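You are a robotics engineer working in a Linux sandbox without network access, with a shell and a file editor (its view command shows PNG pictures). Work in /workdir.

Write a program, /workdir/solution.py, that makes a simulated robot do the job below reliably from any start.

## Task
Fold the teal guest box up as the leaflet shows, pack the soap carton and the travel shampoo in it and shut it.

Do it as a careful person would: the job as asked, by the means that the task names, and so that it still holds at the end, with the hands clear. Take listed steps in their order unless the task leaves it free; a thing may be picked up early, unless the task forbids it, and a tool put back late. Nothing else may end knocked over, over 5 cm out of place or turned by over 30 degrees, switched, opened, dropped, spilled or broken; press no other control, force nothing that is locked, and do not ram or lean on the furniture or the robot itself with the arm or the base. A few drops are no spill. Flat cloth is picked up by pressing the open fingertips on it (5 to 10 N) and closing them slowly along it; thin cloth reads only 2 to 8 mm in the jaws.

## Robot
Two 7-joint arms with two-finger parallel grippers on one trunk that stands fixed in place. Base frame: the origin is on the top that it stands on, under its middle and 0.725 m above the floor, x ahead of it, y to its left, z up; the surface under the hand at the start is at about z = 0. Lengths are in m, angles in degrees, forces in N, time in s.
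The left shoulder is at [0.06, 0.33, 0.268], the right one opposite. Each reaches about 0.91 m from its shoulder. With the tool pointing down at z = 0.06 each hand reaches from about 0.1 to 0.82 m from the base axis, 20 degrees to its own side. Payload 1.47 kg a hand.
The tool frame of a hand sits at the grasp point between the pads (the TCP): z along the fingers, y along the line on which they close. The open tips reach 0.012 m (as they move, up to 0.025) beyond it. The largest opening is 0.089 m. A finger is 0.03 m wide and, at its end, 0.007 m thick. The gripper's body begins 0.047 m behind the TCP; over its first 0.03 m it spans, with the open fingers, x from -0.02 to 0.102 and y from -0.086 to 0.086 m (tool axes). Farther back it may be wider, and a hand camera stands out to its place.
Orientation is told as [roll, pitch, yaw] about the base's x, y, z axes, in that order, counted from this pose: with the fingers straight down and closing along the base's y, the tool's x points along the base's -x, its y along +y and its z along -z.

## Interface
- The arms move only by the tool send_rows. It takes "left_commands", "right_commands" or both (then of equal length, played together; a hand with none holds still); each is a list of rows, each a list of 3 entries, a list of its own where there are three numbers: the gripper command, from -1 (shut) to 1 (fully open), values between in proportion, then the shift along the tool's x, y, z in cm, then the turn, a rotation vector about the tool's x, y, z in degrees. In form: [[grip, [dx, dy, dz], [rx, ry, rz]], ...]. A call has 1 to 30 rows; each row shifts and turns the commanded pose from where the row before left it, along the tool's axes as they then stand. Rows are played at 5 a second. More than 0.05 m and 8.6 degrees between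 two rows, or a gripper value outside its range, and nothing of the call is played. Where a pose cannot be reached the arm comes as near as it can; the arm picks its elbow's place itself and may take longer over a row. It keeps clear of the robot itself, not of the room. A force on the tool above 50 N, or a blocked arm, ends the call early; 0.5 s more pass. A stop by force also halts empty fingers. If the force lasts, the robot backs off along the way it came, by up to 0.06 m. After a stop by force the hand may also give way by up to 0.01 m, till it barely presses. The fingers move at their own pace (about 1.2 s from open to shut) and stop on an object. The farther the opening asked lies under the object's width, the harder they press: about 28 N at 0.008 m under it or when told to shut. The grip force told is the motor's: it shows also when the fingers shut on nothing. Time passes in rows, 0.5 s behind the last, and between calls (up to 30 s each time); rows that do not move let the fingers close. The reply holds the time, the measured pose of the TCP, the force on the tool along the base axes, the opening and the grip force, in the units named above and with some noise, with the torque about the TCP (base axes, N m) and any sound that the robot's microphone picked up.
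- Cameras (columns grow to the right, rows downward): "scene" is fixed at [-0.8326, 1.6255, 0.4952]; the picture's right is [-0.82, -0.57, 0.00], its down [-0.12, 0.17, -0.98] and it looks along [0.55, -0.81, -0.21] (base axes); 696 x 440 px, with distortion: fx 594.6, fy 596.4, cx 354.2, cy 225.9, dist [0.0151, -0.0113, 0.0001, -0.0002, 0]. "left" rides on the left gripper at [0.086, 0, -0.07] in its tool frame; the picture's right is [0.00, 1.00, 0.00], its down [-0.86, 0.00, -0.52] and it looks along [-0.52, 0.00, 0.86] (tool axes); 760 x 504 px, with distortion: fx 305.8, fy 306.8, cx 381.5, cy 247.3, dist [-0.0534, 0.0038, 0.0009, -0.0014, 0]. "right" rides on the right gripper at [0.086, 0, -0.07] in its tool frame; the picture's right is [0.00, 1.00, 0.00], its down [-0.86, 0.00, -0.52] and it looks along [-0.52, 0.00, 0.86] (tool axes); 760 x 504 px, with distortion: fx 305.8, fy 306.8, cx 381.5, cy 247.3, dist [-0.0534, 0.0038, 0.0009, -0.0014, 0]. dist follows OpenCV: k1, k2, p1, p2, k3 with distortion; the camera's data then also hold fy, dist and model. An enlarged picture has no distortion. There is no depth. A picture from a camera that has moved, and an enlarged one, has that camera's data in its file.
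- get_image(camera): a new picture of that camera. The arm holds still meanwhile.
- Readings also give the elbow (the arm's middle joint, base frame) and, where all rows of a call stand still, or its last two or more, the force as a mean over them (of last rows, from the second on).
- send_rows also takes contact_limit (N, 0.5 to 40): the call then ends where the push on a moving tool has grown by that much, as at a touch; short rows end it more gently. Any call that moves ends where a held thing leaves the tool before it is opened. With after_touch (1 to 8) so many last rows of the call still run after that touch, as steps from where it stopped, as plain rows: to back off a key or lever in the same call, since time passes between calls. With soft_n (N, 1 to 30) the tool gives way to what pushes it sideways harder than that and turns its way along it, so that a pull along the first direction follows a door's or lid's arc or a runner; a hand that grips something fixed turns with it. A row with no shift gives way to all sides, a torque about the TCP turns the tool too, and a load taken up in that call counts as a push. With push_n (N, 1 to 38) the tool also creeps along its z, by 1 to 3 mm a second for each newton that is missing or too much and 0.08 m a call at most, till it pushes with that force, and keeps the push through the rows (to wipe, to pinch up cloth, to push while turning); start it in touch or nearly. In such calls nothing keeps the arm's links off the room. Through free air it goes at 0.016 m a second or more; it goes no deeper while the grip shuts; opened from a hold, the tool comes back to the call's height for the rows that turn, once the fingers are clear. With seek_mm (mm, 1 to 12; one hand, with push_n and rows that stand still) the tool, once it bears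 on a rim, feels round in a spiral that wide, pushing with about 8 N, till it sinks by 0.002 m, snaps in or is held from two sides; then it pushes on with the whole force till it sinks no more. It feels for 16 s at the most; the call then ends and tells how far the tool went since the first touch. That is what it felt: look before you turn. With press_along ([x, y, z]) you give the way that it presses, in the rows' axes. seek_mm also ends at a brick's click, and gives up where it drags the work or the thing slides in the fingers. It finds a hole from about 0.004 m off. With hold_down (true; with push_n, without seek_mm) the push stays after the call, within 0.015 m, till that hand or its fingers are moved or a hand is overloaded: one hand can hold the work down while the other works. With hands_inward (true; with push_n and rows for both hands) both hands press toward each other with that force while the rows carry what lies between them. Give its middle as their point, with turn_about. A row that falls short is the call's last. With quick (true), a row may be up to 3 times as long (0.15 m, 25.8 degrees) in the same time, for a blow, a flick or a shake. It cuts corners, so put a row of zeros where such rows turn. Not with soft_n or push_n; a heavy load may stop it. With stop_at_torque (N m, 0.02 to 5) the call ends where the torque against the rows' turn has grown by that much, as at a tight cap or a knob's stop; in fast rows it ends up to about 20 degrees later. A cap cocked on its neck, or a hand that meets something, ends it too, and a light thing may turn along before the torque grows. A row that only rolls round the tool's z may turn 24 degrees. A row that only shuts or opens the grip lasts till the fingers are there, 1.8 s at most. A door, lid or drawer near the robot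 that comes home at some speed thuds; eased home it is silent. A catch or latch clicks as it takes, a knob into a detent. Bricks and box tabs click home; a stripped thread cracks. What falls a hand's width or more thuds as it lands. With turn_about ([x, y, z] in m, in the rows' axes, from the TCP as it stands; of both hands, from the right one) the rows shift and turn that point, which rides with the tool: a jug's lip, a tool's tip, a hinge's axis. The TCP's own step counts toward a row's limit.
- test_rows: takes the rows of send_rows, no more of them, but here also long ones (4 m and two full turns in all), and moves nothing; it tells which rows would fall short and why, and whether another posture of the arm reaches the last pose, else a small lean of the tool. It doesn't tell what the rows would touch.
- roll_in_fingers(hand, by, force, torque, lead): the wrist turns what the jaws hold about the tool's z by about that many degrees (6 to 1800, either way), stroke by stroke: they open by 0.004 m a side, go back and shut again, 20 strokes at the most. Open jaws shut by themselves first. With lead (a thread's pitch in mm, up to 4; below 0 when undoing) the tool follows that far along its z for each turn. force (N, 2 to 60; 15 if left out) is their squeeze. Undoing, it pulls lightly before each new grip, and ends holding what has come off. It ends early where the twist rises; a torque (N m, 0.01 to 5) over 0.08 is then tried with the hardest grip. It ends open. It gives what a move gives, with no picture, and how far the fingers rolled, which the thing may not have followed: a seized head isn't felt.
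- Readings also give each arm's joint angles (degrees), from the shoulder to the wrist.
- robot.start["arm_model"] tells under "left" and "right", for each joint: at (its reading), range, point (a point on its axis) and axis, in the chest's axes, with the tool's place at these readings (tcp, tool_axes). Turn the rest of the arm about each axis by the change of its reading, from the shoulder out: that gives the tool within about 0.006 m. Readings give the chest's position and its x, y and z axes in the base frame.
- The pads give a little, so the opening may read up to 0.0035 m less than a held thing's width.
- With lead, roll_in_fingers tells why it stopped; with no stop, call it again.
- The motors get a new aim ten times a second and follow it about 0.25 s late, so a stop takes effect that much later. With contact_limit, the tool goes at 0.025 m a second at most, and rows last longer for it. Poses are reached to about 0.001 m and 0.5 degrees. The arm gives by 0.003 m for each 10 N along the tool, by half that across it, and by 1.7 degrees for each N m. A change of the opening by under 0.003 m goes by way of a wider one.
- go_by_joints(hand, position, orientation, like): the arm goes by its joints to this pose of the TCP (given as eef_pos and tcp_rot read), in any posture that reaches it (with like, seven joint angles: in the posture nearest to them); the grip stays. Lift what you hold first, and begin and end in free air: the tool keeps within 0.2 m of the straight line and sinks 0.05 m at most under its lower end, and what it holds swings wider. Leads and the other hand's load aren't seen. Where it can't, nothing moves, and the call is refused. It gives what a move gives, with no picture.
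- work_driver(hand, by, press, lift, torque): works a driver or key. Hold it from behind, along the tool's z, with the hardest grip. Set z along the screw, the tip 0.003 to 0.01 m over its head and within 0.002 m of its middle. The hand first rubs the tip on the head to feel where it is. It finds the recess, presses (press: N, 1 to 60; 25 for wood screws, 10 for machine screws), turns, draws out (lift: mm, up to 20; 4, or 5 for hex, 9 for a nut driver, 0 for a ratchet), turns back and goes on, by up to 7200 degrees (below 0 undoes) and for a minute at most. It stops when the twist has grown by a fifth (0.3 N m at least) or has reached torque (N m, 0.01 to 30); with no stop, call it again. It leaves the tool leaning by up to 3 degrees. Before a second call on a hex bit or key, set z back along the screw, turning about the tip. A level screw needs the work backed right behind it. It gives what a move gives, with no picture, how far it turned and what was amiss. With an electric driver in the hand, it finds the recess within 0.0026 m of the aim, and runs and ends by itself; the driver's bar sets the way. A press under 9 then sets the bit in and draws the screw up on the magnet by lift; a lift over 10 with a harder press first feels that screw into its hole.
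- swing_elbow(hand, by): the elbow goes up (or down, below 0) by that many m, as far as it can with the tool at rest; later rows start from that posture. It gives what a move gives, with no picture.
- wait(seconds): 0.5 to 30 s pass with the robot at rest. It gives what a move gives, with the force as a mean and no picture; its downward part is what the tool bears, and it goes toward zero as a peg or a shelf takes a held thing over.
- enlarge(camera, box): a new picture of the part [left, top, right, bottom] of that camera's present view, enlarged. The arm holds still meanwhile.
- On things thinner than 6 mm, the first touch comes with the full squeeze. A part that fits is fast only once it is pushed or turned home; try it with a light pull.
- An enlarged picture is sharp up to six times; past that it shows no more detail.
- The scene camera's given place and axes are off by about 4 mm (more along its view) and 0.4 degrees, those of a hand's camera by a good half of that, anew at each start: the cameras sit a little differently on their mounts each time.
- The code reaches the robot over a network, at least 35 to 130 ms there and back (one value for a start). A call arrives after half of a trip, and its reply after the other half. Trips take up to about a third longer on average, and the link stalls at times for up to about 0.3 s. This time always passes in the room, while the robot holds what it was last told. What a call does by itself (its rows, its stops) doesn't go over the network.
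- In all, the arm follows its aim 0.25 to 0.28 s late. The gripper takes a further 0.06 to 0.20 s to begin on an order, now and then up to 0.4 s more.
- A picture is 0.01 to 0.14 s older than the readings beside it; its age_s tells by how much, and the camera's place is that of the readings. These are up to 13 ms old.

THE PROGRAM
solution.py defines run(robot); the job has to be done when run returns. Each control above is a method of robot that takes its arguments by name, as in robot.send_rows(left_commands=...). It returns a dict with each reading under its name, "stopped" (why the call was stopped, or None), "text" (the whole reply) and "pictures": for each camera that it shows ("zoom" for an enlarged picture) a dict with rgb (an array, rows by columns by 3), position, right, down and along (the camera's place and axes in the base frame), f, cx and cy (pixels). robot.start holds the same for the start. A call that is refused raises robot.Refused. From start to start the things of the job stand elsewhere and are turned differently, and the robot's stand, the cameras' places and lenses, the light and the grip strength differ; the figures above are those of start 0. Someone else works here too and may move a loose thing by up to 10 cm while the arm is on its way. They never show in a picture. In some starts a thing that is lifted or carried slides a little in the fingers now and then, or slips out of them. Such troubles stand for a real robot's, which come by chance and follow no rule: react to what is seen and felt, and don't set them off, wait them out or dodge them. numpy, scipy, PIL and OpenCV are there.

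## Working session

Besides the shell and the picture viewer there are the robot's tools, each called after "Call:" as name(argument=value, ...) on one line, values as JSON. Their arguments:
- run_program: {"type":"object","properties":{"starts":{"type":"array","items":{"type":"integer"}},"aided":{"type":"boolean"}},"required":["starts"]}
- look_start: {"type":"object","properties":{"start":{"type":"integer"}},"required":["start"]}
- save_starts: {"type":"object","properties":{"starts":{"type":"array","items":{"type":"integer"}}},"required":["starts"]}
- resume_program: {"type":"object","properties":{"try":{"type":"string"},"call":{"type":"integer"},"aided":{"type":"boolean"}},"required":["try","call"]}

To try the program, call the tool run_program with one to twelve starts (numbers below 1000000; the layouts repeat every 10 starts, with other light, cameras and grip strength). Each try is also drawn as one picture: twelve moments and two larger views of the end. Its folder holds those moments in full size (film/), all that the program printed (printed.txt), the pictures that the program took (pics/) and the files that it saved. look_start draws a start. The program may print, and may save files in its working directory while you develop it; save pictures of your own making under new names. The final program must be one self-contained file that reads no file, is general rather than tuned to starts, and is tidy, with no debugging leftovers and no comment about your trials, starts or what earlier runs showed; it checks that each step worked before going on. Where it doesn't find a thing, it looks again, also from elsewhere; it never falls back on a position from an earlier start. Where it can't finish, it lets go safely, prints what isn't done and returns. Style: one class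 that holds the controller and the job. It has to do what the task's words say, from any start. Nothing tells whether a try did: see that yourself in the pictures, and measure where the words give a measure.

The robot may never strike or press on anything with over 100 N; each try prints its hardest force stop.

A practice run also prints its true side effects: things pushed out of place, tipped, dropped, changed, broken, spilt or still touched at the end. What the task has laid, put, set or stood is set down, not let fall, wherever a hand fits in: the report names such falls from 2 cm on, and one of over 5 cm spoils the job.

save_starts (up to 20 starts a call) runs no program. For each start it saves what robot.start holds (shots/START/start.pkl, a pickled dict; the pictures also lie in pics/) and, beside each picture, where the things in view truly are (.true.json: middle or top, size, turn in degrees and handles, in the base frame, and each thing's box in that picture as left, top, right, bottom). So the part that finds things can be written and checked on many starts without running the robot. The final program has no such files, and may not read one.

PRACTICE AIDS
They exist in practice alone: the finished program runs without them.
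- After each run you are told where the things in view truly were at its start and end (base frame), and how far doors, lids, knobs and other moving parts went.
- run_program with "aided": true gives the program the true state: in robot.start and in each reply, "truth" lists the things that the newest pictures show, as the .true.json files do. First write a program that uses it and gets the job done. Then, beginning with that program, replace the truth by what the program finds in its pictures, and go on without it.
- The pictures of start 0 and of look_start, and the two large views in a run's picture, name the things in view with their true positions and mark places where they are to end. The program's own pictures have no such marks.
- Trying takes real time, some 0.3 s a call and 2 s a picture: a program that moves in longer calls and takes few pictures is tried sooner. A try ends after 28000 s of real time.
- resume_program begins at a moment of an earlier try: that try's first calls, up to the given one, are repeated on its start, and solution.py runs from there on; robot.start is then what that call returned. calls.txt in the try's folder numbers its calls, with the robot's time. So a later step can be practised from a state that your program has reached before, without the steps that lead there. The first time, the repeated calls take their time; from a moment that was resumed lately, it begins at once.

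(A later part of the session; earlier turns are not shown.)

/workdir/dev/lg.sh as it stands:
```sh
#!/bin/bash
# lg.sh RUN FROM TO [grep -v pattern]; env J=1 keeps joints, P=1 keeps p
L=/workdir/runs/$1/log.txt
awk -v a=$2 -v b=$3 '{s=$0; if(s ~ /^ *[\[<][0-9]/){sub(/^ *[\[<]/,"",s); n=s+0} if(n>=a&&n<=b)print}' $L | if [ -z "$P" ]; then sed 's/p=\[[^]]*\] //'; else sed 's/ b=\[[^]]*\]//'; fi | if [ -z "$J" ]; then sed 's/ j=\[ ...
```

```bash
cd /workdir; cat dev/src/50_walls*
```

```text
    # ------------------------------------------------------------------ setting up the walls

    def ear_grasp(self, side, wall, lean, camera):
        """A pinch on a back ear with the back wall at the angle `wall` and the hand leaning forward."""
        tip = self.on_panel(("back ear", side), [side * 114.5, 85.3, CARD / 2], folds={"back": wall, ("back ear", side): 90}).tip
        return Pose(tip, turn(self.axes[:, 0], lean) @ tool(camera * self.axes[:, 1]), 0.0)

    def raise_back(self, side):
        """Swings the back wall up by its ears, hand over hand. The hand opposite `side` keeps hold."""
        first, second = HANDS[side < 0], HANDS[side > 0]
        start = np.clip(self.folds["back"], 0, 40)
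        lower = [self.ear_grasp(side, wall, wall - 5, 1) for wall in np.linspace(start, 45, 10)]
        upper = [self.ear_grasp(-side, wall, wall - 63, -1) for wall in np.linspace(45, 90, 10)]
        self.make_room(first, self.at(0, 0))
        self.pinch(first, lower[0], lower, gap=0.035)
        self.move(first, *lower[1:], spin=20)
        self.folds.update(back=45.0, lid=-50.0)
        self.pinch(second, upper[0], upper, gap=0.035)
        self.let_go(first)
        self.rise(first, 0.12)
        self.move(second, *upper[1:], spin=20)
        self.folds.update(back=89.0, lid=-40.0)

    def straddle(self, side, outer, lean, gap):
        """A pose over a side wall, given the outer fingertip's place (u, z) and the lean outward."""
        half = 500 * gap
        tip = self.at(side * (outer[0] - half * cosd(lean)), 0, outer[1] + half * sind(lean))
        return Pose(tip, turn(self.axes[:, 1], side * lean) @ tool(-self.axes[:, 1]), gap)

    def side_grasp(self, side, gap):
        """Low over a finished side wall."""
        return self.straddle(side, (HALF_U - 2.35, 12), 0, 0.0)._replace(gap=gap)

    def roll_side(self, side):
        """One finger raises the outer wall; the other rolls the inner wall over and strokes it down into its slots."""
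        hand, lean, raising = HANDS[side < 0], 52, []
        for angle in np.linspace(self.folds["outer", side] - 3, 89, 14):
            slope, below = max(angle, 90 - lean), np.interp(angle, [25, 60], [6, 10])
            u = HALF_U + WALL * cosd(angle) - below * cosd(slope) + 1.2
            z = WALL * sind(angle) - below * sind(slope)
            raising.append(self.straddle(side, (u, max(z, 8)), lean, OPEN))
        beside = raising[0]._replace(tip=raising[0].tip + side * self.axes[:, 0] * 0.016)
        closing = [self.straddle(side, (92.5, z), tilt, gap) for z, tilt, gap in (
            (49, 46, 0.048), (49, 22, 0.044), (43, 0, 0.039), (32, 0, 0.026), (22, 0, 0.02), (12, 0, 0.02))
            for _ in range(3)]
        self.travel(hand, beside, beside.tip[2] + 0.08, then=raising + closing)
        self.peek('beside', hand)  #dbg
        self.move(hand, *raising, *closing[:3], speed=0.04, spin=20)
        self.peek('outer up', hand)  #dbg
        if self.move(hand, *closing[3:], speed=0.03, spin=20, contact_limit=25):
            return self.let_go(hand, 0.06)
        self.stroke_down(side)

    def stroke_down(self, side):
        """Fingers astride a rolled side wall squeeze it and draw its inner wall down."""
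        hand, loose, tight = HANDS[side < 0], self.side_grasp(side, 0.012), self.side_grasp(side, 0.0055)
        self.move(hand, *[loose] * 3, *[tight] * 4, speed=0.03)
        self.centre = self.centre + self.axes[:, 0] * (self.axes[:, 0] @ (self.measured(hand).tip - tight.tip))
        self.peek('shut', hand)  #dbg
        self.move(hand, *[loose] * 2, *[lifted(loose, 0.01)] * 2, *[lifted(tight, 0.01)] * 3, speed=0.03)
        self.move(hand, lifted(tight, -0.002), speed=0.012)
        self.peek('pulled', hand)  #dbg
        self.folds.update({(part, side): 90.0 for part in SIDE_WALL})
        self.let_go(hand, 0.03)

    def press_rim(self, side):
        """Open fingers press a side wall's tabs home; they stay there and hold the box."""
        hand = HANDS[side < 0]
        above = Pose(self.at(side * 88, 0, 68), tool(side * self.axes[:, 0]), 0.06)
        self.travel(hand, above, 0.08)
        self.move(hand, *[lifted(above, -0.015)] * 3, speed=0.015)
        self.peek('pressed', hand)  #dbg

    def tabs_heard(self, side):
        return self.clicks - self.rolled[side]

    def rolled_over(self, side):
        return self.tabs_heard(side) or self.folds["outer", side] > 72 and self.side_angle(side) > 200

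    def press_home(self, side):
        """Presses on a rolled side wall, a little harder each time, till both its tabs have clicked."""
        hand = HANDS[side < 0]
        self.press_rim(side)
        for deeper in (0.0, 0.001, 0.001, 0.0):
            if self.tabs_heard(side) < 2:
                self.move(hand, *[self.shifted(hand, -Z * deeper)] * 3)

    def note_locked(self, side):
        self.locked.append(side)
        for folds in (self.folds, self.last_seen):
            folds.update({(part, side): 90.0 for part in SIDE_WALL}, front=84.5, back=88.5)

    def lock_side(self, side):
        self.rolled[side] = self.clicks
        self.roll_side(side)
        self.confirm(HANDS[side < 0])
        if not self.rolled_over(side):
            raise Failed("a side wall did not roll over")
        self.press_home(side)
        if self.tabs_heard(side) < 2:
            raise Failed("the tabs of a side wall did not click home")
        self.note_locked(side)

    def mend(self, side):
        """After a failed roll: a wall that stays up is stroked down and pressed again, any other has its rim creased anew."""
        if not self.rolled_over(side):
            self.crease_rim(side)
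            del self.rolled[side]
            return
        if self.tabs_heard(side) < 2:
            astride = self.side_grasp(side, 0.035)
            self.travel(HANDS[side < 0], lifted(astride, 0.07), 0.09, then=[astride])
            self.move(HANDS[side < 0], astride, speed=0.025, contact_limit=15)
            self.stroke_down(side)
        self.press_home(side)
        self.note_locked(side)

    def lock_walls(self):
        self.bring_to(BOX_WORK, 0.02)
        for side in set(self.rolled) - set(self.locked):
            self.mend(side)
        if not self.locked:
            self.raise_back(self.roomy_side)
            self.lock_side(self.roomy_side)
            self.let_go(HANDS[self.roomy_side > 0])
        elif len(self.locked) == 1:
            self.press_rim(self.locked[0])
        if len(self.locked) == 1:
            self.lock_side(-self.locked[0])
        self.play({hand: self.line(self.aim[hand], [self.shifted(hand, Z * 0.05)]) for hand in HANDS})
        self.confirm(HANDS[self.roomy_side < 0])

    def set_up_walls(self):
        self.repeat(self.lock_walls, lambda: len(self.locked) == 2, "the side walls do not lock", tries=5)
```

```bash
cd /workdir; W=190 dev/lg.sh 043_start209 290 360
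```

```text
290 crease_rim<crease_side_flaps r b=[-152.5 -0.3 16.1] e=[0.3 1.1 1.2]/0 F=[1.1,-0.3,0.4] w=2.2 O=[-3 3 18] 
291 set_gap<grip_card<crease_rim r b=[-152.6 -0.3 16.1] e=[0.3 1. 1.2]/0 F=[0.1,0.5,0.7] w=2.2 O=[-4 3 20] 
292 crease_rim<crease_side_flaps r b=[-91.3 -0.2 73.9] e=[0.2 0.4 -0.2]/0 F=[1.6,-0.9,-2.0] w=2.2 O=[-2 1 18] 
293 crease_rim<crease_side_flaps r b=[-91.7 0.6 55.1] e=[-0.6 -0.1 -0.1]/0 F=[0.7,-1.1,-0.5] w=2.2 O=[-2 2 18] 
294 crease_rim<crease_side_flaps r b=[-149.9 -0.7 9.] e=[0.7 -1.6 1.5]/0 F=[2.7,-4.0,3.1] w=2.4 O=[0 0 17] 
295 crease_rim<crease_side_flaps r b=[-142.4 0.2 105.1] e=[-0.2 1.5 0.5]/0 F=[-0.2,0.3,-0.3] w=49.9 O=[0 1 16] 
 <296> crease_rim: box=[0.292,0.026,0.001] yaw=90.0 tilt=0 FW=78 LBE=83 LFE=86 LIW=15 LOW=25 LWT=46 RBE=85 RFE=85 RIW=13 ROW=25 RWT=50
 (296) ok 89/94(95) err -0.1 -0.1 -0.6 
 <296> DONE crease the back ears and the side walls
297 travel<park<make_room r b=[-275.8 0.1 119.1] e=[-0.6 0.2 -0.9]/0 F=[0.4,-0.7,-0.2] w=49.9 O=[-1 0 16] 
298 rise<travel<pinch l b=[49.4 2.5 80.] e=[-1.9 -0.3 -6.7]/0 F=[0.5,-0.5,0.2] w=0.0 
299 by_joints<true_up<rise l b=[49.3 0.8 86.7] e=[-0.2 -0.4 0.]/0 F=[0.2,0.5,-0.6] w=0.0 
300 travel<pinch<raise_back l b=[88.2 90.7 86.5] e=[-0.2 -0.3 -0.3]/0 F=[-0.8,0.3,0.8] w=34.9 
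 <301> check_box<pinch: box=[0.292,0.026,0.001] yaw=90.0 tilt=0 FW=78 LBE=83 LIW=15 LOW=25 LWT=46 RBE=85 RFE=85 RIW=13 ROW=25 RWT=50
 (301) ok 88/95(96) err -0.8 -0.4 -0.7 
302 pinch<raise_back<lock_walls l b=[88.3 86.3 28.3] e=[-0.6 -0.8 1.3]/0 F=[0.8,0.4,0.6] w=34.9 
303 set_gap<grip_card<pinch l b=[88.9 85.6 28.3] e=[0.1 -0.2 1.4]/0 F=[0.0,1.1,0.2] w=2.2 
304 raise_back<lock_walls l b=[88.4 60.1 38.9] e=[-0.6 -0.7 0.6]/0 F=[-2.4,1.2,6.0] w=2.2 
305 travel<pinch<raise_back r b=[-273.8 -1.3 119.8] e=[0.6 1.4 -0.2]/0 F=[0.7,-0.6,0.5] w=34.5 O=[-2 1 7] 
 <route right [0.001]
306 by_joints<travel<pinch r b=[-87.8 77.3 95.3] e=[0.4 0.1 -0.]/0 F=[-0.5,-0.2,-1.2] w=34.5 O=[-2 1 7] CROWD1=0.008 
 <307> check_box<pinch: box=[0.29,0.025,0.001] yaw=89.0 tilt=0 BW=45 FW=78 LBE=83 LIW=15 LOW=25 LWT=46 RBE=90 RFE=85 RIW=13 ROW=25 RWT=50
 (307) ok 90/101(105) err -0.0 0.8 -0.1 
308 pinch<raise_back<lock_walls r b=[-87.8 54. 37.7] e=[1.3 0.2 -0.6]/0 F=[-0.1,-0.8,0.0] w=34.5 O=[-2 2 6] 
309 set_gap<grip_card<pinch r b=[-88.3 54.3 38.6] e=[1.1 -0.3 0.3]/0 F=[2.1,-3.4,4.3] w=1.8 O=[-2 1 7] 
310 grip_card<pinch<raise_back r b=[-88.4 54.7 38.9] e=[0.7 -0.4 -0.6]/0 F=[1.2,-0.7,-2.8] w=1.8 O=[-1 1 4] 
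311 set_gap<let_go<raise_back l b=[89.1 57.9 37.9] e=[-1. 0.2 -0.4]/0 F=[1.0,-0.4,-0.8] w=35.3 
312 let_go<raise_back<lock_walls l b=[90.2 18.7 85.] e=[-0.3 0.9 0.7]/0 F=[0.2,0.6,0.4] w=35.3 
313 rise<raise_back<lock_walls l b=[86.5 19. 118.6] e=[-0.7 -2.8 -1.4]/0 F=[0.2,-1.0,-0.3] w=34.7 
314 by_joints<true_up<rise l b=[89.5 18.4 120.] e=[-0. 0.2 0.]/0 F=[-0.2,-0.5,-0.1] w=35.2 
315 raise_back<lock_walls r b=[-87.4 27.7 28.1] e=[1.1 0.4 0.3]/0 F=[-0.2,-0.4,0.0] w=1.8 
316 rise<travel<roll_side l b=[89.5 19. 133.5] e=[-0.6 0.2 -0.1]/0 F=[-0.4,0.1,0.1] w=35.2 
317 travel<roll_side<lock_side l b=[132. 2.3 54.2] e=[-2.2 2.5 0.6]/0 F=[0.4,-0.3,0.5] w=88.6 
318 roll_side<lock_side<lock_walls l b=[76. 0.3 65.9] e=[-0.3 0.2 -0.3]/0 F=[0.3,1.5,0.2] w=48.0 
319 roll_side<lock_side<lock_walls l b=[81.4 -0.7 13.1] e=[0.6 -1.1 1.1]/0 F=[0.3,1.0,4.1] w=21.5 O=[-1 -3 0] 
320 stroke_down<roll_side<lock_side l b=[89.3 0.6 11.4] e=[-0.6 1.1 -0.6]/0 F=[1.8,2.7,0.9] w=6.6 O=[0 -3 0] 
321 stroke_down<roll_side<lock_side l b=[87.3 0. 21.5] e=[-0. 0.1 -0.5]/0 F=[0.9,2.6,-0.9] w=6.6 O=[0 -3 1] row 8 (left hand): the held thing left the tool
322 stroke_down<roll_side<lock_side l b=[88.3 0.2 21.6] e=[-0.2 1.1 -0.4]/0 F=[0.7,2.2,-0.5] w=6.6 O=[-2 -3 0] 
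323 stroke_down<roll_side<lock_side l b=[87.8 0.3 9.6] e=[-0.3 0.6 -0.4]/0 F=[0.9,2.1,0.4] w=6.4 
324 set_gap<let_go<stroke_down l b=[85.8 0.6 10.9] e=[-0.6 -1.4 0.9]/0 F=[0.6,0.3,-0.7] w=30.4 
325 let_go<stroke_down<roll_side l b=[85.2 1.3 71.3] e=[-1.4 -1.9 1.3]/0 F=[-0.3,-0.9,0.1] w=30.4 
 <326> lock_side: box=[0.288,0.027,0.002] yaw=90.0 tilt=1 BW=88 LBE=89 LFE=86 LIW=15 LOW=25 LWT=46 RBE=86 RFE=85 RIW=64 ROW=50 RWT=46
 (326) REJ 15/33(31) err 32.7 -0.5 4.0 BA+11 be--6 be++5 o++52 r++55 i++44 
 <326> MISHAP the box does not look as it should
327 set_gap<hands_off r b=[-88.3 28.5 26.9] e=[-0. -0.2 -0.9]/0 F=[-0.5,0.8,1.3] w=35.2 
328 rise<hands_off l b=[86.4 0.3 219.8] e=[1. 1.2 -0.4]/0 F=[-0.2,0.0,0.3] w=30.4 
329 rise<hands_off r b=[-87.4 29.3 219.7] e=[-0.8 0.6 -0.6]/0 F=[-0.7,0.5,0.5] w=35.2 
330 travel<survey r b=[-186.8 -12.4 239.2] e=[-1.8 -0.9 -0.8]/0 F=[-0.5,1.1,0.5] w=88.7 
331 by_joints<true_up<rise l b=[85.2 1.4 220.5] e=[-0.1 0. 0.3]/0 F=[0.1,-0.3,-0.1] w=30.4 
332 travel<survey l b=[134. -9.4 237.4] e=[1.1 -0.1 -2.6]/0 F=[-0.6,0.2,0.6] w=87.4 
 <333> survey: box=[0.295,0.028,0.001] yaw=91.0 tilt=0 FW=81 LBE=84 LFE=86 LIW=15 LOW=24 LWT=41 RBE=86 RFE=85 RIW=60 ROW=47 RWT=44
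 <334> survey: box=[0.295,0.028,0.001] yaw=91.0 tilt=0 FW=81 LBE=84 LFE=86 LIW=15 LOW=24 LWT=41 RBE=86 RFE=85 RIW=60 ROW=47 RWT=44
335 by_joints<true_up<rise l b=[134.5 -8.8 240.2] e=[0.5 0.4 0.2]/0 F=[0.7,0.4,-0.1] w=88.9 
336 travel<survey l b=[115.2 0.2 222.6] e=[1.2 1.2 2.3]/0 F=[-0.2,0.0,-1.0] w=88.9 
337 by_joints<true_up<rise r b=[-185.7 -14.6 240.1] e=[0.3 0.1 0.1]/0 F=[-0.5,0.3,0.2] w=88.7 
 <route right [0.001]
338 by_joints<travel<survey r b=[-165.9 -3.9 240.3] e=[0. 0.2 0.3]/0 F=[-0.1,-0.2,0.6] w=88.7 
339 travel<survey r b=[-165.5 -4.9 220.3] e=[1.1 0.6 0.]/0 F=[0.3,-0.1,-0.4] w=88.7 
 <340> survey: box=[0.295,0.028,0.001] yaw=91.0 tilt=0 FW=81 LBE=84 LFE=86 LIW=15 LOW=24 LWT=41 RBE=86 RFE=85 RIW=60 ROW=47 RWT=44
 <341> survey: box=[0.295,0.028,0.001] yaw=91.0 tilt=0 FW=81 LBE=84 LFE=86 LIW=15 LOW=24 LWT=41 RBE=86 RFE=85 RIW=60 ROW=47 RWT=44
 <find_box [np.float64(0.91),np.float64(0.92)]
 (341) survey err -0.7 0.5 -0.4 soap:[0 -1] shampoo:[1 -1] 
342 travel<hold_down<pin_for r b=[-50.8 1.3 89.3] e=[-1.3 0.6 -0.7]/0 F=[0.1,-1.0,0.9] w=0.1 
343 hold_down<pin_for<crease_rim r b=[-53. -0.9 7.2] e=[0.9 -1.6 -0.8]/0 F=[0.6,0.1,0.6] w=0.1 
344 touch_down<hold_down<pin_for r b=[-52.5 -0.3 1.8] e=[0.3 -1.1 4.8]/0 F=[-0.7,0.2,0.6] w=0.1 row 4 (right hand): touch
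345 press_on<hold_down<pin_for r b=[-52.4 -0.3 1.5] e=[0.3 -1. 3.1]/0 F=[-2.4,-3.5,9.6] w=0.1 
346 press_on<hold_down<pin_for r b=[-52.2 -0.4 1.4] e=[0.4 -0.8 3.]/0 F=[-3.4,-4.9,17.5] w=0.1 
347 by_joints<true_up<rise l b=[112.8 3.3 220.3] e=[-0.1 0.1 0.]/0 F=[0.2,-0.5,-0.3] w=88.9 O=[-3 -5 18] 
348 travel<crease_rim<mend l b=[123.3 1.6 58.9] e=[-1.6 0.5 -2.4]/0 F=[0.1,0.2,-0.1] w=88.9 O=[-4 -5 17] 
349 crease_rim<mend<lock_walls l b=[137.8 0.2 60.9] e=[-0.2 4.5 -0.4]/1 F=[0.7,8.8,3.8] w=5.3 O=[-3 -5 18] 
350 set_gap<grip_card<crease_rim l b=[137.9 0.2 60.9] e=[-0.2 4.6 -0.4]/1 F=[1.4,9.2,3.6] w=4.7 O=[-3 -5 17] 
351 grip_card<crease_rim<mend l b=[137.1 0.1 61.8] e=[-0.1 3.8 -0.5]/1 F=[0.6,8.8,4.2] w=4.7 O=[-4 -4 17] 
352 crease_rim<mend<lock_walls l b=[94. -0.2 79.] e=[0.2 2.3 4.9]/2 F=[-2.0,8.1,12.5] w=11.4 O=[-3 -5 17] 
353 crease_rim<mend<lock_walls l b=[95.5 -0.7 58.2] e=[0.6 3.9 3.]/1 F=[-0.1,8.9,8.5] w=17.5 O=[-2 -6 17] 
354 set_gap<crease_rim<mend l b=[91.3 0.5 54.9] e=[-0.5 -0.3 -0.3]/0 F=[-0.2,0.0,0.3] w=39.6 O=[-3 -5 17] 
 <354> MISHAP the fingers caught on the rim
355 rise<hands_off l b=[90.5 0.6 118.4] e=[-0.1 -0.7 -1.2]/0 F=[0.6,0.0,0.2] w=39.6 O=[-3 -5 18] 
356 rise<hands_off r b=[-55.9 -0.3 111.9] e=[-0.8 -4.2 -7.7]/0 F=[0.4,0.5,-0.6] w=0.1 
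357 by_joints<true_up<rise r b=[-51.9 -1.5 119.5] e=[0.3 -0.2 -0.1]/0 F=[-0.1,0.0,-0.5] w=0.1 
358 travel<survey r b=[-59.4 -1.1 115.8] e=[0. -7.6 -3.8]/1 F=[0.8,-13.4,-3.8] w=86.8 O=[-1 14 4] 
 <route right [0.001]
359 by_joints<travel<survey r b=[-187.5 -4.1 240.3] e=[0.6 -0.1 0.3]/0 F=[1.1,0.6,-0.2] w=88.6 
360 travel<survey l b=[131.7 -9.7 241.1] e=[2.7 -0.9 1.1]/0 F=[-0.6,0.5,-0.1] w=88.5 
```

```bash
cd /workdir; cat dev/src/00_head.py dev/src/20_card.py
```

```text
"""Folds the teal guest box from its flat blank, packs soap and shampoo, and shuts it.

World lengths are in metres. Places on the box are in millimetres in the box's own frame:
u to its right, v towards the lid, z up, from the middle of its floor.
"""
import re
from collections import namedtuple
from contextlib import suppress

import cv2
import numpy as np
from scipy.optimize import minimize
from scipy.spatial.transform import Rotation

HANDS = ("left", "right")
SIDE = {"left": 1, "right": -1}
OTHER = {"left": "right", "right": "left"}
X, Y, Z = np.eye(3)
OPEN = 0.089
FINGER = 0.03               # a finger's width
ROW_TIME = 0.2
FRONT_LIMIT = 0.37          # the blank stays behind this x: the leaflet or the table's edge is there
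DRAG_FOLLOWS = 0.68         # the share of a dragging stroke that the blank follows
PRELOAD = 0.0025
FLAT_WORK, FRONT_WORK, BOX_WORK = 0.19, 0.26, 0.29      # x of the box's middle at three stages of the job
# Card springs back: how far each kind of flap is creased, where it should rest then, and the least that will do.
Crease = namedtuple("Crease", "angle rest least")
CREASES = {"front": Crease(166, 81, 74), "front ear": Crease(168, 88, 68), "back ear": Crease(161, 85, 72),
           "inner": Crease(97, 39, 28), "wing": Crease(179, 94, 84), "tuck": Crease(103, 54, 40)}
SPRING = 0.6                # the share of any further creasing that stays
SIDE_WALL = ("outer", "rim", "inner", "front ear", "back ear")      # what a finished side wall is made of
HELD = 10                   # the lid leans this far from upright while its wings are creased
CLOSING = (0.27, 0.11, 86)  # to be shut, the box stands at this x and y and is turned this far, its front to one hand
AJAR = 58                   # the lid leans this far from upright while its tuck flap is bent in
ITEMS = {"soap": (0.082, 0.052, 0.024), "shampoo": (0.103, 0.042, 0.022)}
ENOUGH_OF = {"soap": 2000, "shampoo": 260}      # pixels of its colour that place an item well
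GOOD_FIT = 0.67             # the share of the box's outline that a view must bear out
ELBOW_ROOM = 0.425          # the elbows stay this near the middle: a wall may stand beside an arm
MOST_SWING = 44             # the arm does not keep its elbow swung farther than this
HAND_OUTLINE = np.array([(x, side * y, z) for side in (1, 0, -1) for x, y, z in (
    (0.015, 0.055, 0.012), (-0.015, 0.055, 0.012), (0.02, 0.086, -0.05), (-0.02, 0.086, -0.05), (0.11, 0.025, -0.08),
    (-0.058, 0.022, -0.1), (0.03, 0.03, -0.2), (-0.03, 0.03, -0.2))])
MOUNT_DOUBT = (0.0025, 0.0025, 0.004, 0.005, 0.005, 0.005)   # how far (m, radians) a hand's camera may sit askew
# Where the fingertips go to look round: x, distance from the middle, z, and how far the camera is turned outward.
# The last figure is the share of an item's pixels that will do by then.
VIEWPOINTS = ((0.3, 0.16, 0.24, 0, 1), (0.29, 0.14, 0.21, 90, 1), (0.29, 0.48, 0.26, 0, 1), (0.3, 0.3, 0.3, -35, 1),
              (0.25, 0.6, 0.22, 10, 1), (0.37, 0.15, 0.33, 25, 0.35))
POLE = (np.array([0.0, 0.0, 0.1]), np.array([-0.1, 0.0, 0.7]))

# A hand's state: the point midway between the fingertips, the tool's axes, and the opening.
Pose = namedtuple("Pose", "tip axes gap")
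# A hand camera's view: its place, axes and lens, and maps of what is hidden, of teal's edges and of each colour.
View = namedtuple("View", "hand place axes lens hidden slopes colours")
# Soap or shampoo as it lies: its middle, the heading of its length, and its length, width and height.
Item = namedtuple("Item", "centre yaw size")
# A hold on an item: the hand's pose as it took it, over which end its camera is, and how far it leans.
Grip = namedtuple("Grip", "name hand grasp camera lean")

# A panel of the flat blank: what it hangs on, a point of that crease, the way out from it, its outline.
Panel = namedtuple("Panel", "parent crease out outline")
Edges = namedtuple("Edges", "outline panel point out cut")
CARD = 1.9
HALF_U, HALF_V, WALL, EAR = 90.6, 58.3, 58.3, 54.5


def draw_blank():
    def both_sides(half):
        return half + [(-u, v) for u, v in half[::-1]]

    notch = [(11 * np.cos(a), -116.6 + 11 * np.sin(a)) for a in (1.3, 0.8, 0.4, 0.0)]
    corner = [(56.2 + 22 * np.cos(a), 262 + 22 * np.sin(a)) for a in np.linspace(0, np.pi / 2, 5)]
    blank = {
        "floor": Panel(None, (0, 0), (0, 1), both_sides([(90.75, -58.5), (90.75, 58.5)])),
        "front": Panel("floor", (0, -58.5), (0, -1), both_sides(notch + [(88.5, -116.6), (88.5, -58.5)])),
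        "back": Panel("floor", (0, 58.5), (0, 1), both_sides([(88.5, 58.5), (88.5, 116.5)])),
        "lid": Panel("back", (0, 116.5), (0, 1), both_sides([(82.5, 116.5), (82.5, 231.3)])),
        "tuck": Panel("lid", (0, 231.3), (0, 1), both_sides([(78.2, 231.3)] + corner)),
    }
    ear = [(88.5, 60.5), (138, 61), (142.8, 65), (142.8, 98.9), (118, 112.8), (88.5, 114.9)]
    wing = [(82.5, 119.8), (92, 121.1), (101, 126), (110, 134), (122.8, 150.5), (132.3, 167.8), (132.3, 209), (82.5, 227)]
    for side in (1, -1):
        for name, parent, crease, outline in (
                ("front ear", "front", (88.5, -88), [(u, -v) for u, v in ear]),
                ("back ear", "back", (88.5, 88), ear),
                ("outer", "floor", (90.75, 0), [(90.75, -59.2), (148.9, -59.2), (148.9, 59.2), (90.75, 59.2)]),
                ("rim", ("outer", side), (148.9, 0), [(148.9, -57), (153.6, -56), (153.6, 56), (148.9, 57)]),
                ("inner", ("rim", side), (153.6, 0), [(153.6, -56), (210.4, -53), (210.4, 53), (153.6, 56)]),
                ("wing", "lid", (82.5, 185), wing)):
            blank[name, side] = Panel(parent, (side * crease[0], crease[1]), (side, 0),
                                      [(side * u, v) for u, v in outline][::side])
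    return {name: Panel(p.parent, np.r_[p.crease, CARD / 2], np.r_[p.out, 0.0],
                        np.c_[p.outline, np.full(len(p.outline), CARD / 2)]) for name, p in blank.items()}


def map_blank():
    """A picture of the flat blank, two pixels to the mm, that holds each panel's number."""
    numbers = np.full((1200, 1200), -1, np.int16)
    for number, outline in PANELS + [(-1, slot) for slot in SLOTS]:
        cv2.fillPoly(numbers, [np.round(16 * (2 * outline[:, :2] + 599.5)).astype(np.int32)], number, shift=4)
    return numbers


def panel_at(points):
    column, row = np.clip(np.nan_to_num(2 * points[:, :2]) + 600, 0, 1199).astype(int).T
    return BLANK_MAP[row, column]


def trace_blank():
    """Points along all outlines: the outline's and the panel's number, the way out, and whether it is a cut edge."""
    rows = []
    for index, (number, outline) in enumerate(PANELS + [(NAMES.index("floor"), slot) for slot in SLOTS]):
        for start, end in zip(outline, np.roll(outline, -1, axis=0)):
            count = int(np.ceil(np.linalg.norm(end - start) / 7))
            rows += [np.r_[index, number, start + (end - start) * share, np.cross(end - start, Z)]
                     for share in (np.arange(count) + 0.5) / max(count, 1)]
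    rows = np.array(rows)
    outlines, panels, points, outs = rows[:, 0].astype(int), rows[:, 1].astype(int), rows[:, 2:5], rows[:, 5:]
    outs /= np.linalg.norm(outs, axis=1)[:, None]
    outs[panel_at(points + 1.5 * outs) == panels] *= -1
    beyond = panel_at(points + 1.5 * outs)
    parents = np.array([NAMES.index(panel.parent or name) for name, panel in BLANK.items()])
    return Edges(outlines, panels, points, outs, (beyond < 0) | ((parents[beyond] != panels) & (parents[panels] != beyond)))


def hangs_on(name, other):
    return name is not None and (name == other or hangs_on(BLANK[name].parent, other))


BLANK = draw_blank()
NAMES = list(BLANK)
HANGS_ON = np.array([[hangs_on(name, other) for other in NAMES] for name in NAMES])
PANELS = list(enumerate(panel.outline for panel in BLANK.values()))
SLOTS = [np.array([(u * 85.2, v * 21.5, CARD / 2), (u * 89.4, v * 21.5, CARD / 2), (u * 89.4, v * 44.2, CARD / 2),
                   (u * 85.2, v * 44.2, CARD / 2)]) for u in (1, -1) for v in (1, -1)]
BLANK_MAP = map_blank()
EDGES = trace_blank()


def item_parts(name, size):
    """The corners of an item's convex parts about its middle, and whether each part has the item's colour."""
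    def block(xs, ys=(-0.5, 0.5), zs=(-0.5, 0.5)):
        corners = np.array([(x, y, z) for x in xs for y in ys for z in zs]) * ITEMS[name]
        return corners if size[1] > size[2] else corners[:, [0, 2, 1]]

    if name == "soap":
        return [(block((-0.5, 0.5)), 1)]
    cap = np.array([(x * size[0], 0.009 * cosd(a), 0.009 * sind(a)) for x in (0.33, 0.5) for a in range(0, 360, 45)])
    bands = [(block((-0.495, -0.405), (-0.46, 0.46), [face]), 1) for face in (-0.5, 0.5)]
    return [(cap, 1), (block((-0.405, 0.33)), 0), (block((-0.495, -0.405)), 0)] + bands


class Failed(Exception):
    """A step did not work and may be tried again."""


class GiveUp(Exception):
    """A step did not work, even when tried again."""


def turn(axis, degrees):
    axis = np.asarray(axis, float)
    return Rotation.from_rotvec(axis / np.linalg.norm(axis) * np.radians(degrees)).as_matrix()


def unit(vector):
    return np.asarray(vector, float) / np.linalg.norm(vector)


def heading(vector):
    return np.degrees(np.arctan2(vector[1], vector[0]))


def wrap(degrees):
    return (degrees + 180.0) % 360.0 - 180.0


def cosd(degrees):
    return np.cos(np.radians(degrees))


def sind(degrees):
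    return np.sin(np.radians(degrees))


def tool(camera, fingers=-Z):
    """Tool axes with the fingers pointing along `fingers` and the camera on the side `camera`."""
    z = unit(fingers)
    x = unit(camera - z * np.dot(camera, z))
    return np.column_stack([x, np.cross(z, x), z])


def finger_length(gap):
    """How far the fingertips reach beyond the TCP; they swing forward as they shut."""
    return np.sqrt(0.0546 ** 2 - (gap / 2 - 0.0089) ** 2) - 0.0293


def tcp_of(pose):
    return pose.tip - pose.axes[:, 2] * finger_length(pose.gap)


def lifted(pose, height):
    return pose._replace(tip=pose.tip + Z * height)


def drawn_back(pose, distance):
    return pose._replace(tip=pose.tip - pose.axes[:, 2] * distance)


def stand_off(normal):
    """How far (mm) the axis of shut fingers is from a card that they touch; `normal` is in the tool's x, y."""
    x, y = np.abs(normal)
    return CARD / 2 + max(15 * x + 4 * y, 6 * x + 12.5 * y)


def kind(name):
    return name if isinstance(name, str) else name[0]


def springs_back_to(name, degrees):
    return CREASES[kind(name)].rest + SPRING * (degrees - CREASES[kind(name)].angle)


    # ------------------------------------------------------------------ the box's shape

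    def at(self, u, v, z=0.0):
        return self.centre + self.axes @ np.array([u, v, z]) / 1000

    def set_frame(self, centre, yaw):
        self.centre, self.axes = np.array([centre[0], centre[1], 0.0]), turn(Z, yaw)

    def placements(self, folds):
        """For each panel, the turn and the shift that take it from the flat blank to its folded place."""
        placed = {None: (np.eye(3), np.zeros(3))}
        for name, panel in BLANK.items():
            frame, origin = placed[panel.parent]
            step = turn(np.cross(panel.out, Z), folds[name])
            placed[name] = frame @ step, origin + frame @ (panel.crease - step @ panel.crease)
        return placed

    def corners(self):
        """All corners of all panels, in metres from the box's middle along its own axes."""
        placed = self.placements(self.folds)
        return np.vstack([panel.outline @ placed[name][0].T + placed[name][1] for name, panel in BLANK.items()]) / 1000

    def swung(self, pose, name, degrees):
        """A pose carried along by a panel as it folds on by `degrees`."""
        frame, origin = self.placements(self.folds)[BLANK[name].parent]
        pivot = self.at(*(frame @ BLANK[name].crease + origin))
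        step = turn(self.axes @ frame @ np.cross(BLANK[name].out, Z), degrees)
        return Pose(pivot + step @ (pose.tip - pivot), step @ pose.axes, pose.gap)

    def on_panel(self, name, point, axes=np.eye(3), folds=None):
        """A pose given on the flat blank, where its panel takes it; `folds` overrides some angles."""
        frame, origin = self.placements({**self.folds, **(folds or {})})[name]
        return Pose(self.at(*(frame @ point + origin)), self.axes @ frame @ axes, 0.0)

    def lies_flat(self, name):
        return name is None or (self.folds[name] < 5 and self.lies_flat(BLANK[name].parent))

    def on_flat_card(self, points):
        """Whether each point lies well inside the big panels that are flat on the table."""
        u, v, _ = (1000 * (points - self.centre) @ self.axes).T
        nearest = -90 if self.lies_flat("front") else -35
        inside = (abs(u) < 65) & (v > nearest) & (v < 255)
        for side in (1, -1):
            if self.lies_flat(("inner", side)):
                inside |= (side * u > 0) & (side * u < 185) & (abs(v) < 35)
        return inside

    def flat_spots(self):
        spots = np.array([self.at(u, v, CARD) for u in range(-180, 181, 20) for v in range(-85, 251, 15)])
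        return spots[self.on_flat_card(spots)]
```

```bash
cd /workdir; cat dev/src/40_flat.py
```

```text
    # ------------------------------------------------------------------ creasing the flat blank

    def drag(self, shift):
        """One stroke with open fingertips pressed on the blank, which follows them only part of the way."""
        spots, plans = self.flat_spots(), []
        for share in (1.0, 0.7, 0.4):
            stroke = share * unit(shift) * min(np.linalg.norm(shift) / DRAG_FOLLOWS, 0.17)
            for hand in HANDS:
                axes = tool(SIDE[hand] * Y + X)
                stays_on = np.all([self.on_flat_card(spots + slip * stroke + across * axes[:, 1])
                                   for slip in (0, 1 - DRAG_FOLLOWS) for across in (-0.04, 0.04)], axis=0)
                ease = np.minimum(self.ease(hand, spots), self.ease(hand, spots + stroke))
                off_middle = np.linalg.norm(spots - self.at(0, 50), axis=1)
                merit = np.minimum(ease, 0.01) + 0.02 * share - 0.03 * off_middle + stays_on
                plans.append((merit.max(), hand, Pose(spots[merit.argmax()] + Z * 0.01, axes, OPEN), stroke))
        _, hand, start, stroke = max(plans, key=lambda plan: plan[0])
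        self.make_room(hand, start.tip, start.tip + stroke)
        self.travel(hand, lifted(start, 0.09), 0.08, then=[start, start._replace(tip=start.tip + stroke)])
        self.check_box(hand)
        self.move(hand, start)
        self.touch_down(hand)
        self.move(hand, self.shifted(hand, -Z * 0.005), self.shifted(hand, stroke - Z * 0.005), speed=0.025)
        self.centre = self.centre + DRAG_FOLLOWS * stroke
        self.rise(hand, 0.1)
        self.confirm(hand)

    def crease(self, name):
        """A point under the crease of a flap that lies on the table, the way out, and the flap's length."""
        panel = BLANK[name]
        out = self.axes @ panel.out
        beside_notch = (-20 if out[1] > 0 else 20) * (name == "front")
        return (self.at(panel.crease[0] + beside_notch, panel.crease[1]), out,
                np.max((panel.outline - panel.crease) @ panel.out) / 1000)

    def levering_spots(self, name):
        """The hand that levers a flap up, where it starts, and the spots in line where the other may hold."""
        crease, out, length = self.crease(name)
        hand = "left" if out[1] > 0 else "right"
        behind = [0.205] if kind(name) == "inner" else [0.15, 0.11, 0.07]
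        return hand, crease + out * (length + FINGER / 2 + 0.006), crease - np.outer(behind, out)

    def first_handle(self):
        """The flap that is easiest to raise as a handle, and the shift of the blank that this needs, if any."""
        steps = np.arange(-0.4, 0.401, 0.01)
        shifts = np.array([(x, y, 0.0) for x in steps for y in steps])
        lengths, plans = np.linalg.norm(shifts, axis=1), []
        front = self.centre[0] + (self.corners() @ self.axes.T)[:, 0].max()
        for name in ("front", ("back ear", 1), ("back ear", -1)):
            if name == "front" and abs(wrap(heading(self.axes[:, 0]) - 90)) > 75:
                continue
            hand, start, held = self.levering_spots(name)
            ease = np.minimum.reduce([self.ease(hand, start + shifts), self.ease(hand, self.crease(name)[0] + shifts),
                                      self.ease(OTHER[hand], held[-1] + shifts),
                                      max(FRONT_LIMIT, front) - front - shifts[:, 0] + 0.01])
            merit = np.minimum(ease, 0.02) - 0.06 * lengths + 0.02 * (name == "front")
            near_enough = ease[lengths.argmin()] > min(ease[merit.argmax()] - 0.015, -0.003)
            plans.append((merit.max(), name, None if near_enough else shifts[merit.argmax()]))
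        return max(plans, key=lambda plan: plan[0])[1:]

    def holding_spot(self, name):
        hand, _, held = self.levering_spots(name)
        held = held[self.on_flat_card(held)]
        return held[np.minimum(self.ease(OTHER[hand], held), 0.0).argmax()]

    def pin_for(self, name):
        holder, spot = OTHER[self.levering_spots(name)[0]], self.holding_spot(name)
        if self.holder != holder or np.linalg.norm(self.aim[holder].tip - spot) > 0.01:
            self.hold_down(holder, spot, tool(X if kind(name) == "inner" else SIDE[holder] * Y))

    def pusher_poses(self, name, places):
        """The pushing hand with its fingertips' inner edge at each (reach from the crease, height)."""
        crease, out, _ = self.crease(name)
        hand, start, _ = self.levering_spots(name)
        along = np.cross(Z, out)
        away = along * np.sign(np.dot(along, start - self.shoulder(hand)))
        upright = turn(np.cross(Z, away), np.clip(-400 * self.ease(hand, start), 0, 12)) @ tool(out)
        holder, poses = np.dot(crease - self.holding_spot(name), out), []
        for reach, height in places:
            most = 28 if reach >= 0 else min(28, max(0, heading([-reach, height]) - 4))
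            axes = turn(along, np.clip((0.13 - holder - reach - FINGER / 2) / 0.0017, 0, most)) @ upright
            poses.append(Pose(crease + out * reach + Z * height + axes[:, 0] * FINGER / 2, axes, 0.0))
        return poses

    def pushing_path(self, name, angle):
        """Where the pusher starts, and its way under a lifted flap and over with it to `angle`."""
        length = self.crease(name)[2]
        radius, half = length - 0.02, CARD / 2000
        angles = np.linspace(90, angle, 2 + int((angle - 90) / 10))
        poses = self.pusher_poses(name, [(length + 0.006, 0.006), (length * cosd(35), 0.012),
                                         (length * cosd(62), length * sind(62) - 0.009)]
                                  + [(radius * cosd(a) + half * sind(a), radius * sind(a) + half * (1 - cosd(a)))
                                     for a in angles])
        if name == "front":
            aside = SIDE[self.levering_spots(name)[0]] * 0.098 * self.axes[:, 0]
            poses[4:] = [pose._replace(tip=pose.tip + aside) for pose in poses[4:]]
        return poses[0], poses[1:]

    def lever(self, hand, name):
        """Presses the fingertips against a flat flap's cut edge and swings it up by friction."""
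        _, out, length = self.crease(name)
        self.touch_down(hand, floor=-0.002)
        if self.press_against(hand, -out, 0.022):
            radius = length - PRELOAD
            arc = self.pusher_poses(name, [(radius * cosd(a), radius * sind(a)) for a in np.r_[0:20:1.5, 20:65:3]])
            offset = self.aim[hand].tip - arc[0].tip
            self.play({hand: [pose._replace(tip=pose.tip + offset) for pose in arc[1:]]})
            self.move(hand, *self.pusher_poses(name, [(length * 0.8, length), (length + 0.01, length * 0.7)]), speed=0.1)
        self.rise(hand, 0.03)

    def fold_flap(self, name, angle):
        """Shut fingers lift a flap off the table, get under it and push it over; the other hand holds the blank."""
        hand, start, _ = self.levering_spots(name)
        length = self.crease(name)[2]
        outside, over = self.pushing_path(name, angle)
        self.make_room(hand, start)
        self.travel(hand, lifted(outside, 0.07), 0.07, then=[outside, *over])
        self.check_box(hand)
        outside, over = self.pushing_path(name, angle)
        self.pin_for(name)
        self.move(hand, outside)
        if self.folds[name] < 12:
            self.lever(hand, name)
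            self.move(hand, outside, speed=0.1)
        if not self.move(hand, *over, over[-1], over[-1], speed=0.05):
            self.peek('pushed', OTHER[hand])  #dbg
            self.move(hand, *over[-2:1:-1], speed=0.08)
        self.move(hand, *self.pusher_poses(name, [(length * 0.8, length * 0.8)]), lifted(outside, 0.07), speed=0.12)
        self.true_up(hand)
        self.folds[name] = springs_back_to(name, angle)
        if name == "front":
            self.folds.update({("front ear", side): -20.0 for side in (1, -1)})
        self.confirm(hand)

    def stays_up(self, name):
        return self.folds[name] >= CREASES[kind(name)].least

    def crease_once(self, name, fold):
        """Creases a flap with `fold(name, angle)`; if it then rests a little too low, the next try goes farther."""
        fold(name, self.crease_angles[name])
        lacking = CREASES[kind(name)].least - self.folds[name]
        if 0 < lacking < 20:
            self.crease_angles[name] = min(self.crease_angles[name] + (lacking + 4) / SPRING, 179)

    def crease_till_it_stays(self, name, fold, x):
        """Creases a flap, with the blank's middle at `x`, till it rests high enough."""
        def step():
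            if self.stands_at(x):
                self.crease_once(name, fold)
            else:
                self.carry("front", x)

        self.repeat(step, lambda: self.stays_up(name), f"the {kind(name)} flap does not stay up", tries=9)

    def pinch(self, hand, pose, then=(), gap=0.05):
        """Comes down along the fingers over a standing flap and shuts on it."""
        above = Pose(pose.tip - pose.axes[:, 2] * 0.06, pose.axes, gap)
        self.travel(hand, above, max(0.08, above.tip[2]), then=[pose, *then])
        self.check_box(hand)
        self.move(hand, pose._replace(gap=gap), speed=0.1)
        self.grip_card(hand)

    def grip_card(self, hand):
        self.set_gap(hand, 0.0)
        if self.width(hand) < 0.0008:
            raise Failed("the fingers missed the card")
        if self.force(hand)[2] > 3:
            self.move(hand, self.shifted(hand, min(self.force(hand)[2] * 0.0003, 0.005) * Z))

    def let_go(self, hand, gap=0.035, flap=None):
        """Opens and draws back. An upright `flap` is first led back towards its resting angle."""
        if flap:
            self.move(hand, self.swung(self.aim[hand], flap, self.resting_lean(flap)), spin=25)
        self.set_gap(hand, gap)
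        self.move(hand, self.shifted(hand, -self.aim[hand].axes[:, 2] * 0.06), speed=0.12)

    def resting_lean(self, name):
        return np.clip(self.folds[name] - 90, -25, 0)

    def carried_poses(self, grasp, centre, yaw):
        """The hand's poses that slide the blank to a new place, keeping it behind the table's front."""
        corners, swing = self.corners(), wrap(yaw - heading(self.axes[:, 0]))
        tip, axes = self.axes.T @ (grasp.tip - self.centre), self.axes.T @ grasp.axes
        options = []
        for by in (swing, swing - 360 * np.sign(swing)):
            end = centre + turn(Z, yaw) @ tip
            poses = []
            for share in np.linspace(0, 1, 3 + int(abs(by) / 10))[1:]:
                frame = turn(Z, yaw - by * (1 - share))
                middle = (1 - share) * self.at(0, 70) + share * (centre + turn(Z, yaw) @ Y * 0.07)
                place = middle + frame @ (tip - Y * 0.07)
                place[0] -= max(0.0, place[0] + ((corners - tip) @ frame.T)[:, 0].max() - FRONT_LIMIT) * (share < 1)
                poses.append(Pose(place + Z * 0.001, frame @ axes, 0.0))
            options.append(poses[:-1] + [poses[-1]._replace(tip=end + Z * 0.001)])
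        return options

    def handle_grasps(self, name):
        if name == "front":
            places, along = [self.at(u, -HALF_V, 29) for u in (-55, 0, 55)], self.axes[:, 0]
        else:
            places, along = [self.at(name[1] * 88.5, 85, 25)], self.axes[:, 1]
        return [(hand, Pose(place, tool(camera), 0.0)) for hand in HANDS for place in places for camera in (along, -along)]

    def carry(self, name, x):
        """Takes a raised flap in the fingers and slides the blank by it to `x`, the lid towards the robot."""
        centre, plans = np.array([x, self.work_y, 0.0]), []
        for hand in HANDS:
            self.rise(hand, 0.08)
        for hand, grasp in self.handle_grasps(name):
            for poses in self.carried_poses(grasp, centre, 90):
                poses = [self.swung(grasp, name, self.resting_lean(name)), grasp] + poses
                merit = self.ease(hand, [pose.tip for pose in poses]).min()
                if merit > -0.05 and len(poses) < 26:
                    merit = min(merit, -self.best_posture(hand, poses)[0])
                else:
                    merit -= 1
                plans.append((min(merit, 0.01) - 0.0003 * len(poses), hand, poses))
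        merit, hand, poses = max(plans, key=lambda plan: plan[0])
        self.log('   <carry', hand, merit, len(poses))  #dbg
        self.make_room(hand, *[pose.tip for pose in poses])
        self.pinch(hand, poses[0], poses[1:], gap=0.06)
        raised = self.aim[hand].tip[2] - poses[0].tip[2]
        self.move(hand, *[lifted(pose, raised) for pose in poses[1:]], lifted(poses[-1], raised - 0.001), speed=0.08, spin=25)
        self.set_frame(centre, 90)
        self.let_go(hand, 0.05, name if name == "front" else None)
        self.confirm(hand)

    def stands_at(self, x, within=0.012):
        return (np.linalg.norm(self.centre[:2] - [x, self.work_y]) < within
                and abs(wrap(heading(self.axes[:, 0]) - 90)) < 300 * within)

    def raise_a_handle(self):
        """One step towards a creased front wall: drag the blank, raise a flap, or turn the blank by one."""
        for ear in (("back ear", 1), ("back ear", -1)):
            if self.folds[ear] > 40 and self.folds["front"] < 12 and not self.stands_at(FLAT_WORK, 0.025):
                return self.carry(ear, FLAT_WORK)
        name, shift = self.first_handle()
        if shift is not None and not self.stands_at(FLAT_WORK, 0.025):
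            return self.drag(shift)
        if name == "front" or self.stands_at(FLAT_WORK, 0.025):
            return self.crease_once("front", self.fold_flap)
        self.fold_flap(name, 108)

    def crease_front_wall(self):
        self.repeat(self.raise_a_handle, lambda: self.stays_up("front"), "the front wall could not be raised", tries=16)

    def bring_to(self, x, within=0.012):
        self.repeat(lambda: self.carry("front", x), lambda: self.stands_at(x, within), "the box could not be slid into place")

    def front_grasp(self, side):
        return Pose(self.at(side * 60, -HALF_V, 29), tool(side * self.axes[:, 0]), 0.0)

    def sweep_front_ear(self, name, angle):
        """One hand holds the front wall upright while the other creases its ear right round against it."""
        side, poses = name[1], []
        hand, holder = HANDS[side < 0], HANDS[side > 0]
        upright, lean = self.front_grasp(-side), self.resting_lean("front")
        self.make_room(holder, upright.tip)
        self.pinch(holder, self.swung(upright, "front", lean), [upright])
        self.move(holder, self.swung(self.aim[holder], "front", -lean), spin=25)
        for reached in np.linspace(min(self.folds[name], 70) - 15, angle, 16):
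            along, normal = np.array([cosd(reached), sind(reached)]), np.array([sind(reached), -cosd(reached)])
            u, v = np.array([88.5, -HALF_V]) + 27 * along + stand_off(normal) * normal
            poses.append(Pose(self.at(side * u, v, 20), tool(side * self.axes[:, 0]), 0.0))
        back = [pose for pose in poses[-2::-1] if np.dot(pose.tip - self.at(side * 112, 0), side * self.axes[:, 0]) < 0]
        back.append(Pose(self.at(side * 128, -38, 20), poses[0].axes, 0.0))
        self.travel(hand, poses[0], 0.08, then=poses + back)
        self.move(hand, *poses[1:], speed=0.06)
        self.peek('swept', hand)  #dbg
        self.move(hand, *back, speed=0.06)
        self.rise(hand, 0.08)
        self.folds[name] = springs_back_to(name, angle)
        if self.folds["front ear", -side] > 60:
            self.move(holder, self.shifted(holder, X * (BOX_WORK - self.centre[0])), speed=0.06)
            self.centre = np.r_[BOX_WORK, self.centre[1:]]
        self.let_go(holder, 0.04, "front")
        self.confirm(holder)

    def crease_front_ears(self):
        for side in (1, -1):
            self.crease_till_it_stays(("front ear", side), self.sweep_front_ear, FRONT_WORK)

    def inner_grasp(self, side, reach, outer, height, tilt=0.0, gap=0.0):
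        """A pose along a standing inner wall, `height` above the point `reach` up the outer wall at the angle `outer`."""
        axes = turn(self.axes[:, 1], -side * tilt) @ tool(-self.axes[:, 1])
        foot = self.at(side * (HALF_U + reach * cosd(outer)), 0, CARD / 2 + reach * sind(outer))
        return Pose(foot - axes[:, 2] * height / 1000, axes, gap)

    def crease_rim(self, side):
        """Raises a side flap, clamps its inner wall and the narrow rim together, and bends them down at the rim."""
        hand, top, loose = HANDS[side < 0], 89, 0.008
        start = self.folds["outer", side] * (self.folds["outer", side] > 8)
        taking = [(63, start, 14, 0, OPEN), (63, start, 14, 0, 0.04), (63, start, 14)]
        raising = [(62.7, outer, np.interp(outer, [5, 60], [14, 10.5])) for outer in np.linspace(start + 5, top, 12)]
        clamping = [(62.7, top, 10.5, 0, loose)] * 2 + [(WALL, top, -4, 0, loose)] * 2 + [(WALL, top, -4)] * 4
        bending = [(WALL, top + (5 - top) * share, 5.5 * share - 4, 15 * share) for share in np.linspace(0, 1, 13)]
        leaving = [(WALL, 14, 1.5, 7), (WALL, 24, 1.5)] + [(WALL, 24, 1.5, 0, 0.05)] * 2 + [(WALL, 24, 80, 0, 0.05)]
        taking, raising, clamping, bending, leaving = ([self.inner_grasp(side, *station) for station in stations]
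                                                       for stations in (taking, raising, clamping, bending, leaving))
        taking[0] = taking[0]._replace(tip=taking[0].tip + side * self.axes[:, 0] * 0.012 * cosd(self.side_angle(side)))
        if self.locked:
            self.press_rim(self.locked[0])
        else:
            self.pin_for(("inner", side))
        self.travel(hand, taking[0], taking[0].tip[2] + 0.075, then=raising + bending)
        self.move(hand, *taking[1:], speed=0.05)
        self.grip_card(hand)
        self.move(hand, *raising, speed=0.04)
        self.peek('raised', hand)  #dbg
        if self.move(hand, *clamping, speed=0.03) or self.width(hand) > 0.005:
            self.set_gap(hand, 0.04)
            raise Failed("the fingers caught on the rim")
        self.peek('clamped', hand)  #dbg
        self.move(hand, *bending[1:], bending[-1], speed=0.03, spin=20)
        self.peek('bent', hand)  #dbg
        self.move(hand, *leaving, speed=0.06)
        self.folds.update({("outer", side): 25.0, ("rim", side): 48.0, ("inner", side): 17.0})
        self.confirm(hand)

    def side_angle(self, side):
        """The inner wall's angle to the table."""
        return sum(self.folds[part, side] for part in ("outer", "rim", "inner"))

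    def crease_side_flaps(self):
        for side in (1, -1):
            for flap in ("back ear", "inner"):
                self.crease_till_it_stays((flap, side), self.fold_flap, BOX_WORK)
            self.repeat(lambda: self.crease_rim(side), lambda: self.folds["outer", side] > 15 and self.side_angle(side) > 74,
                        "a side wall's rim could not be creased")
```

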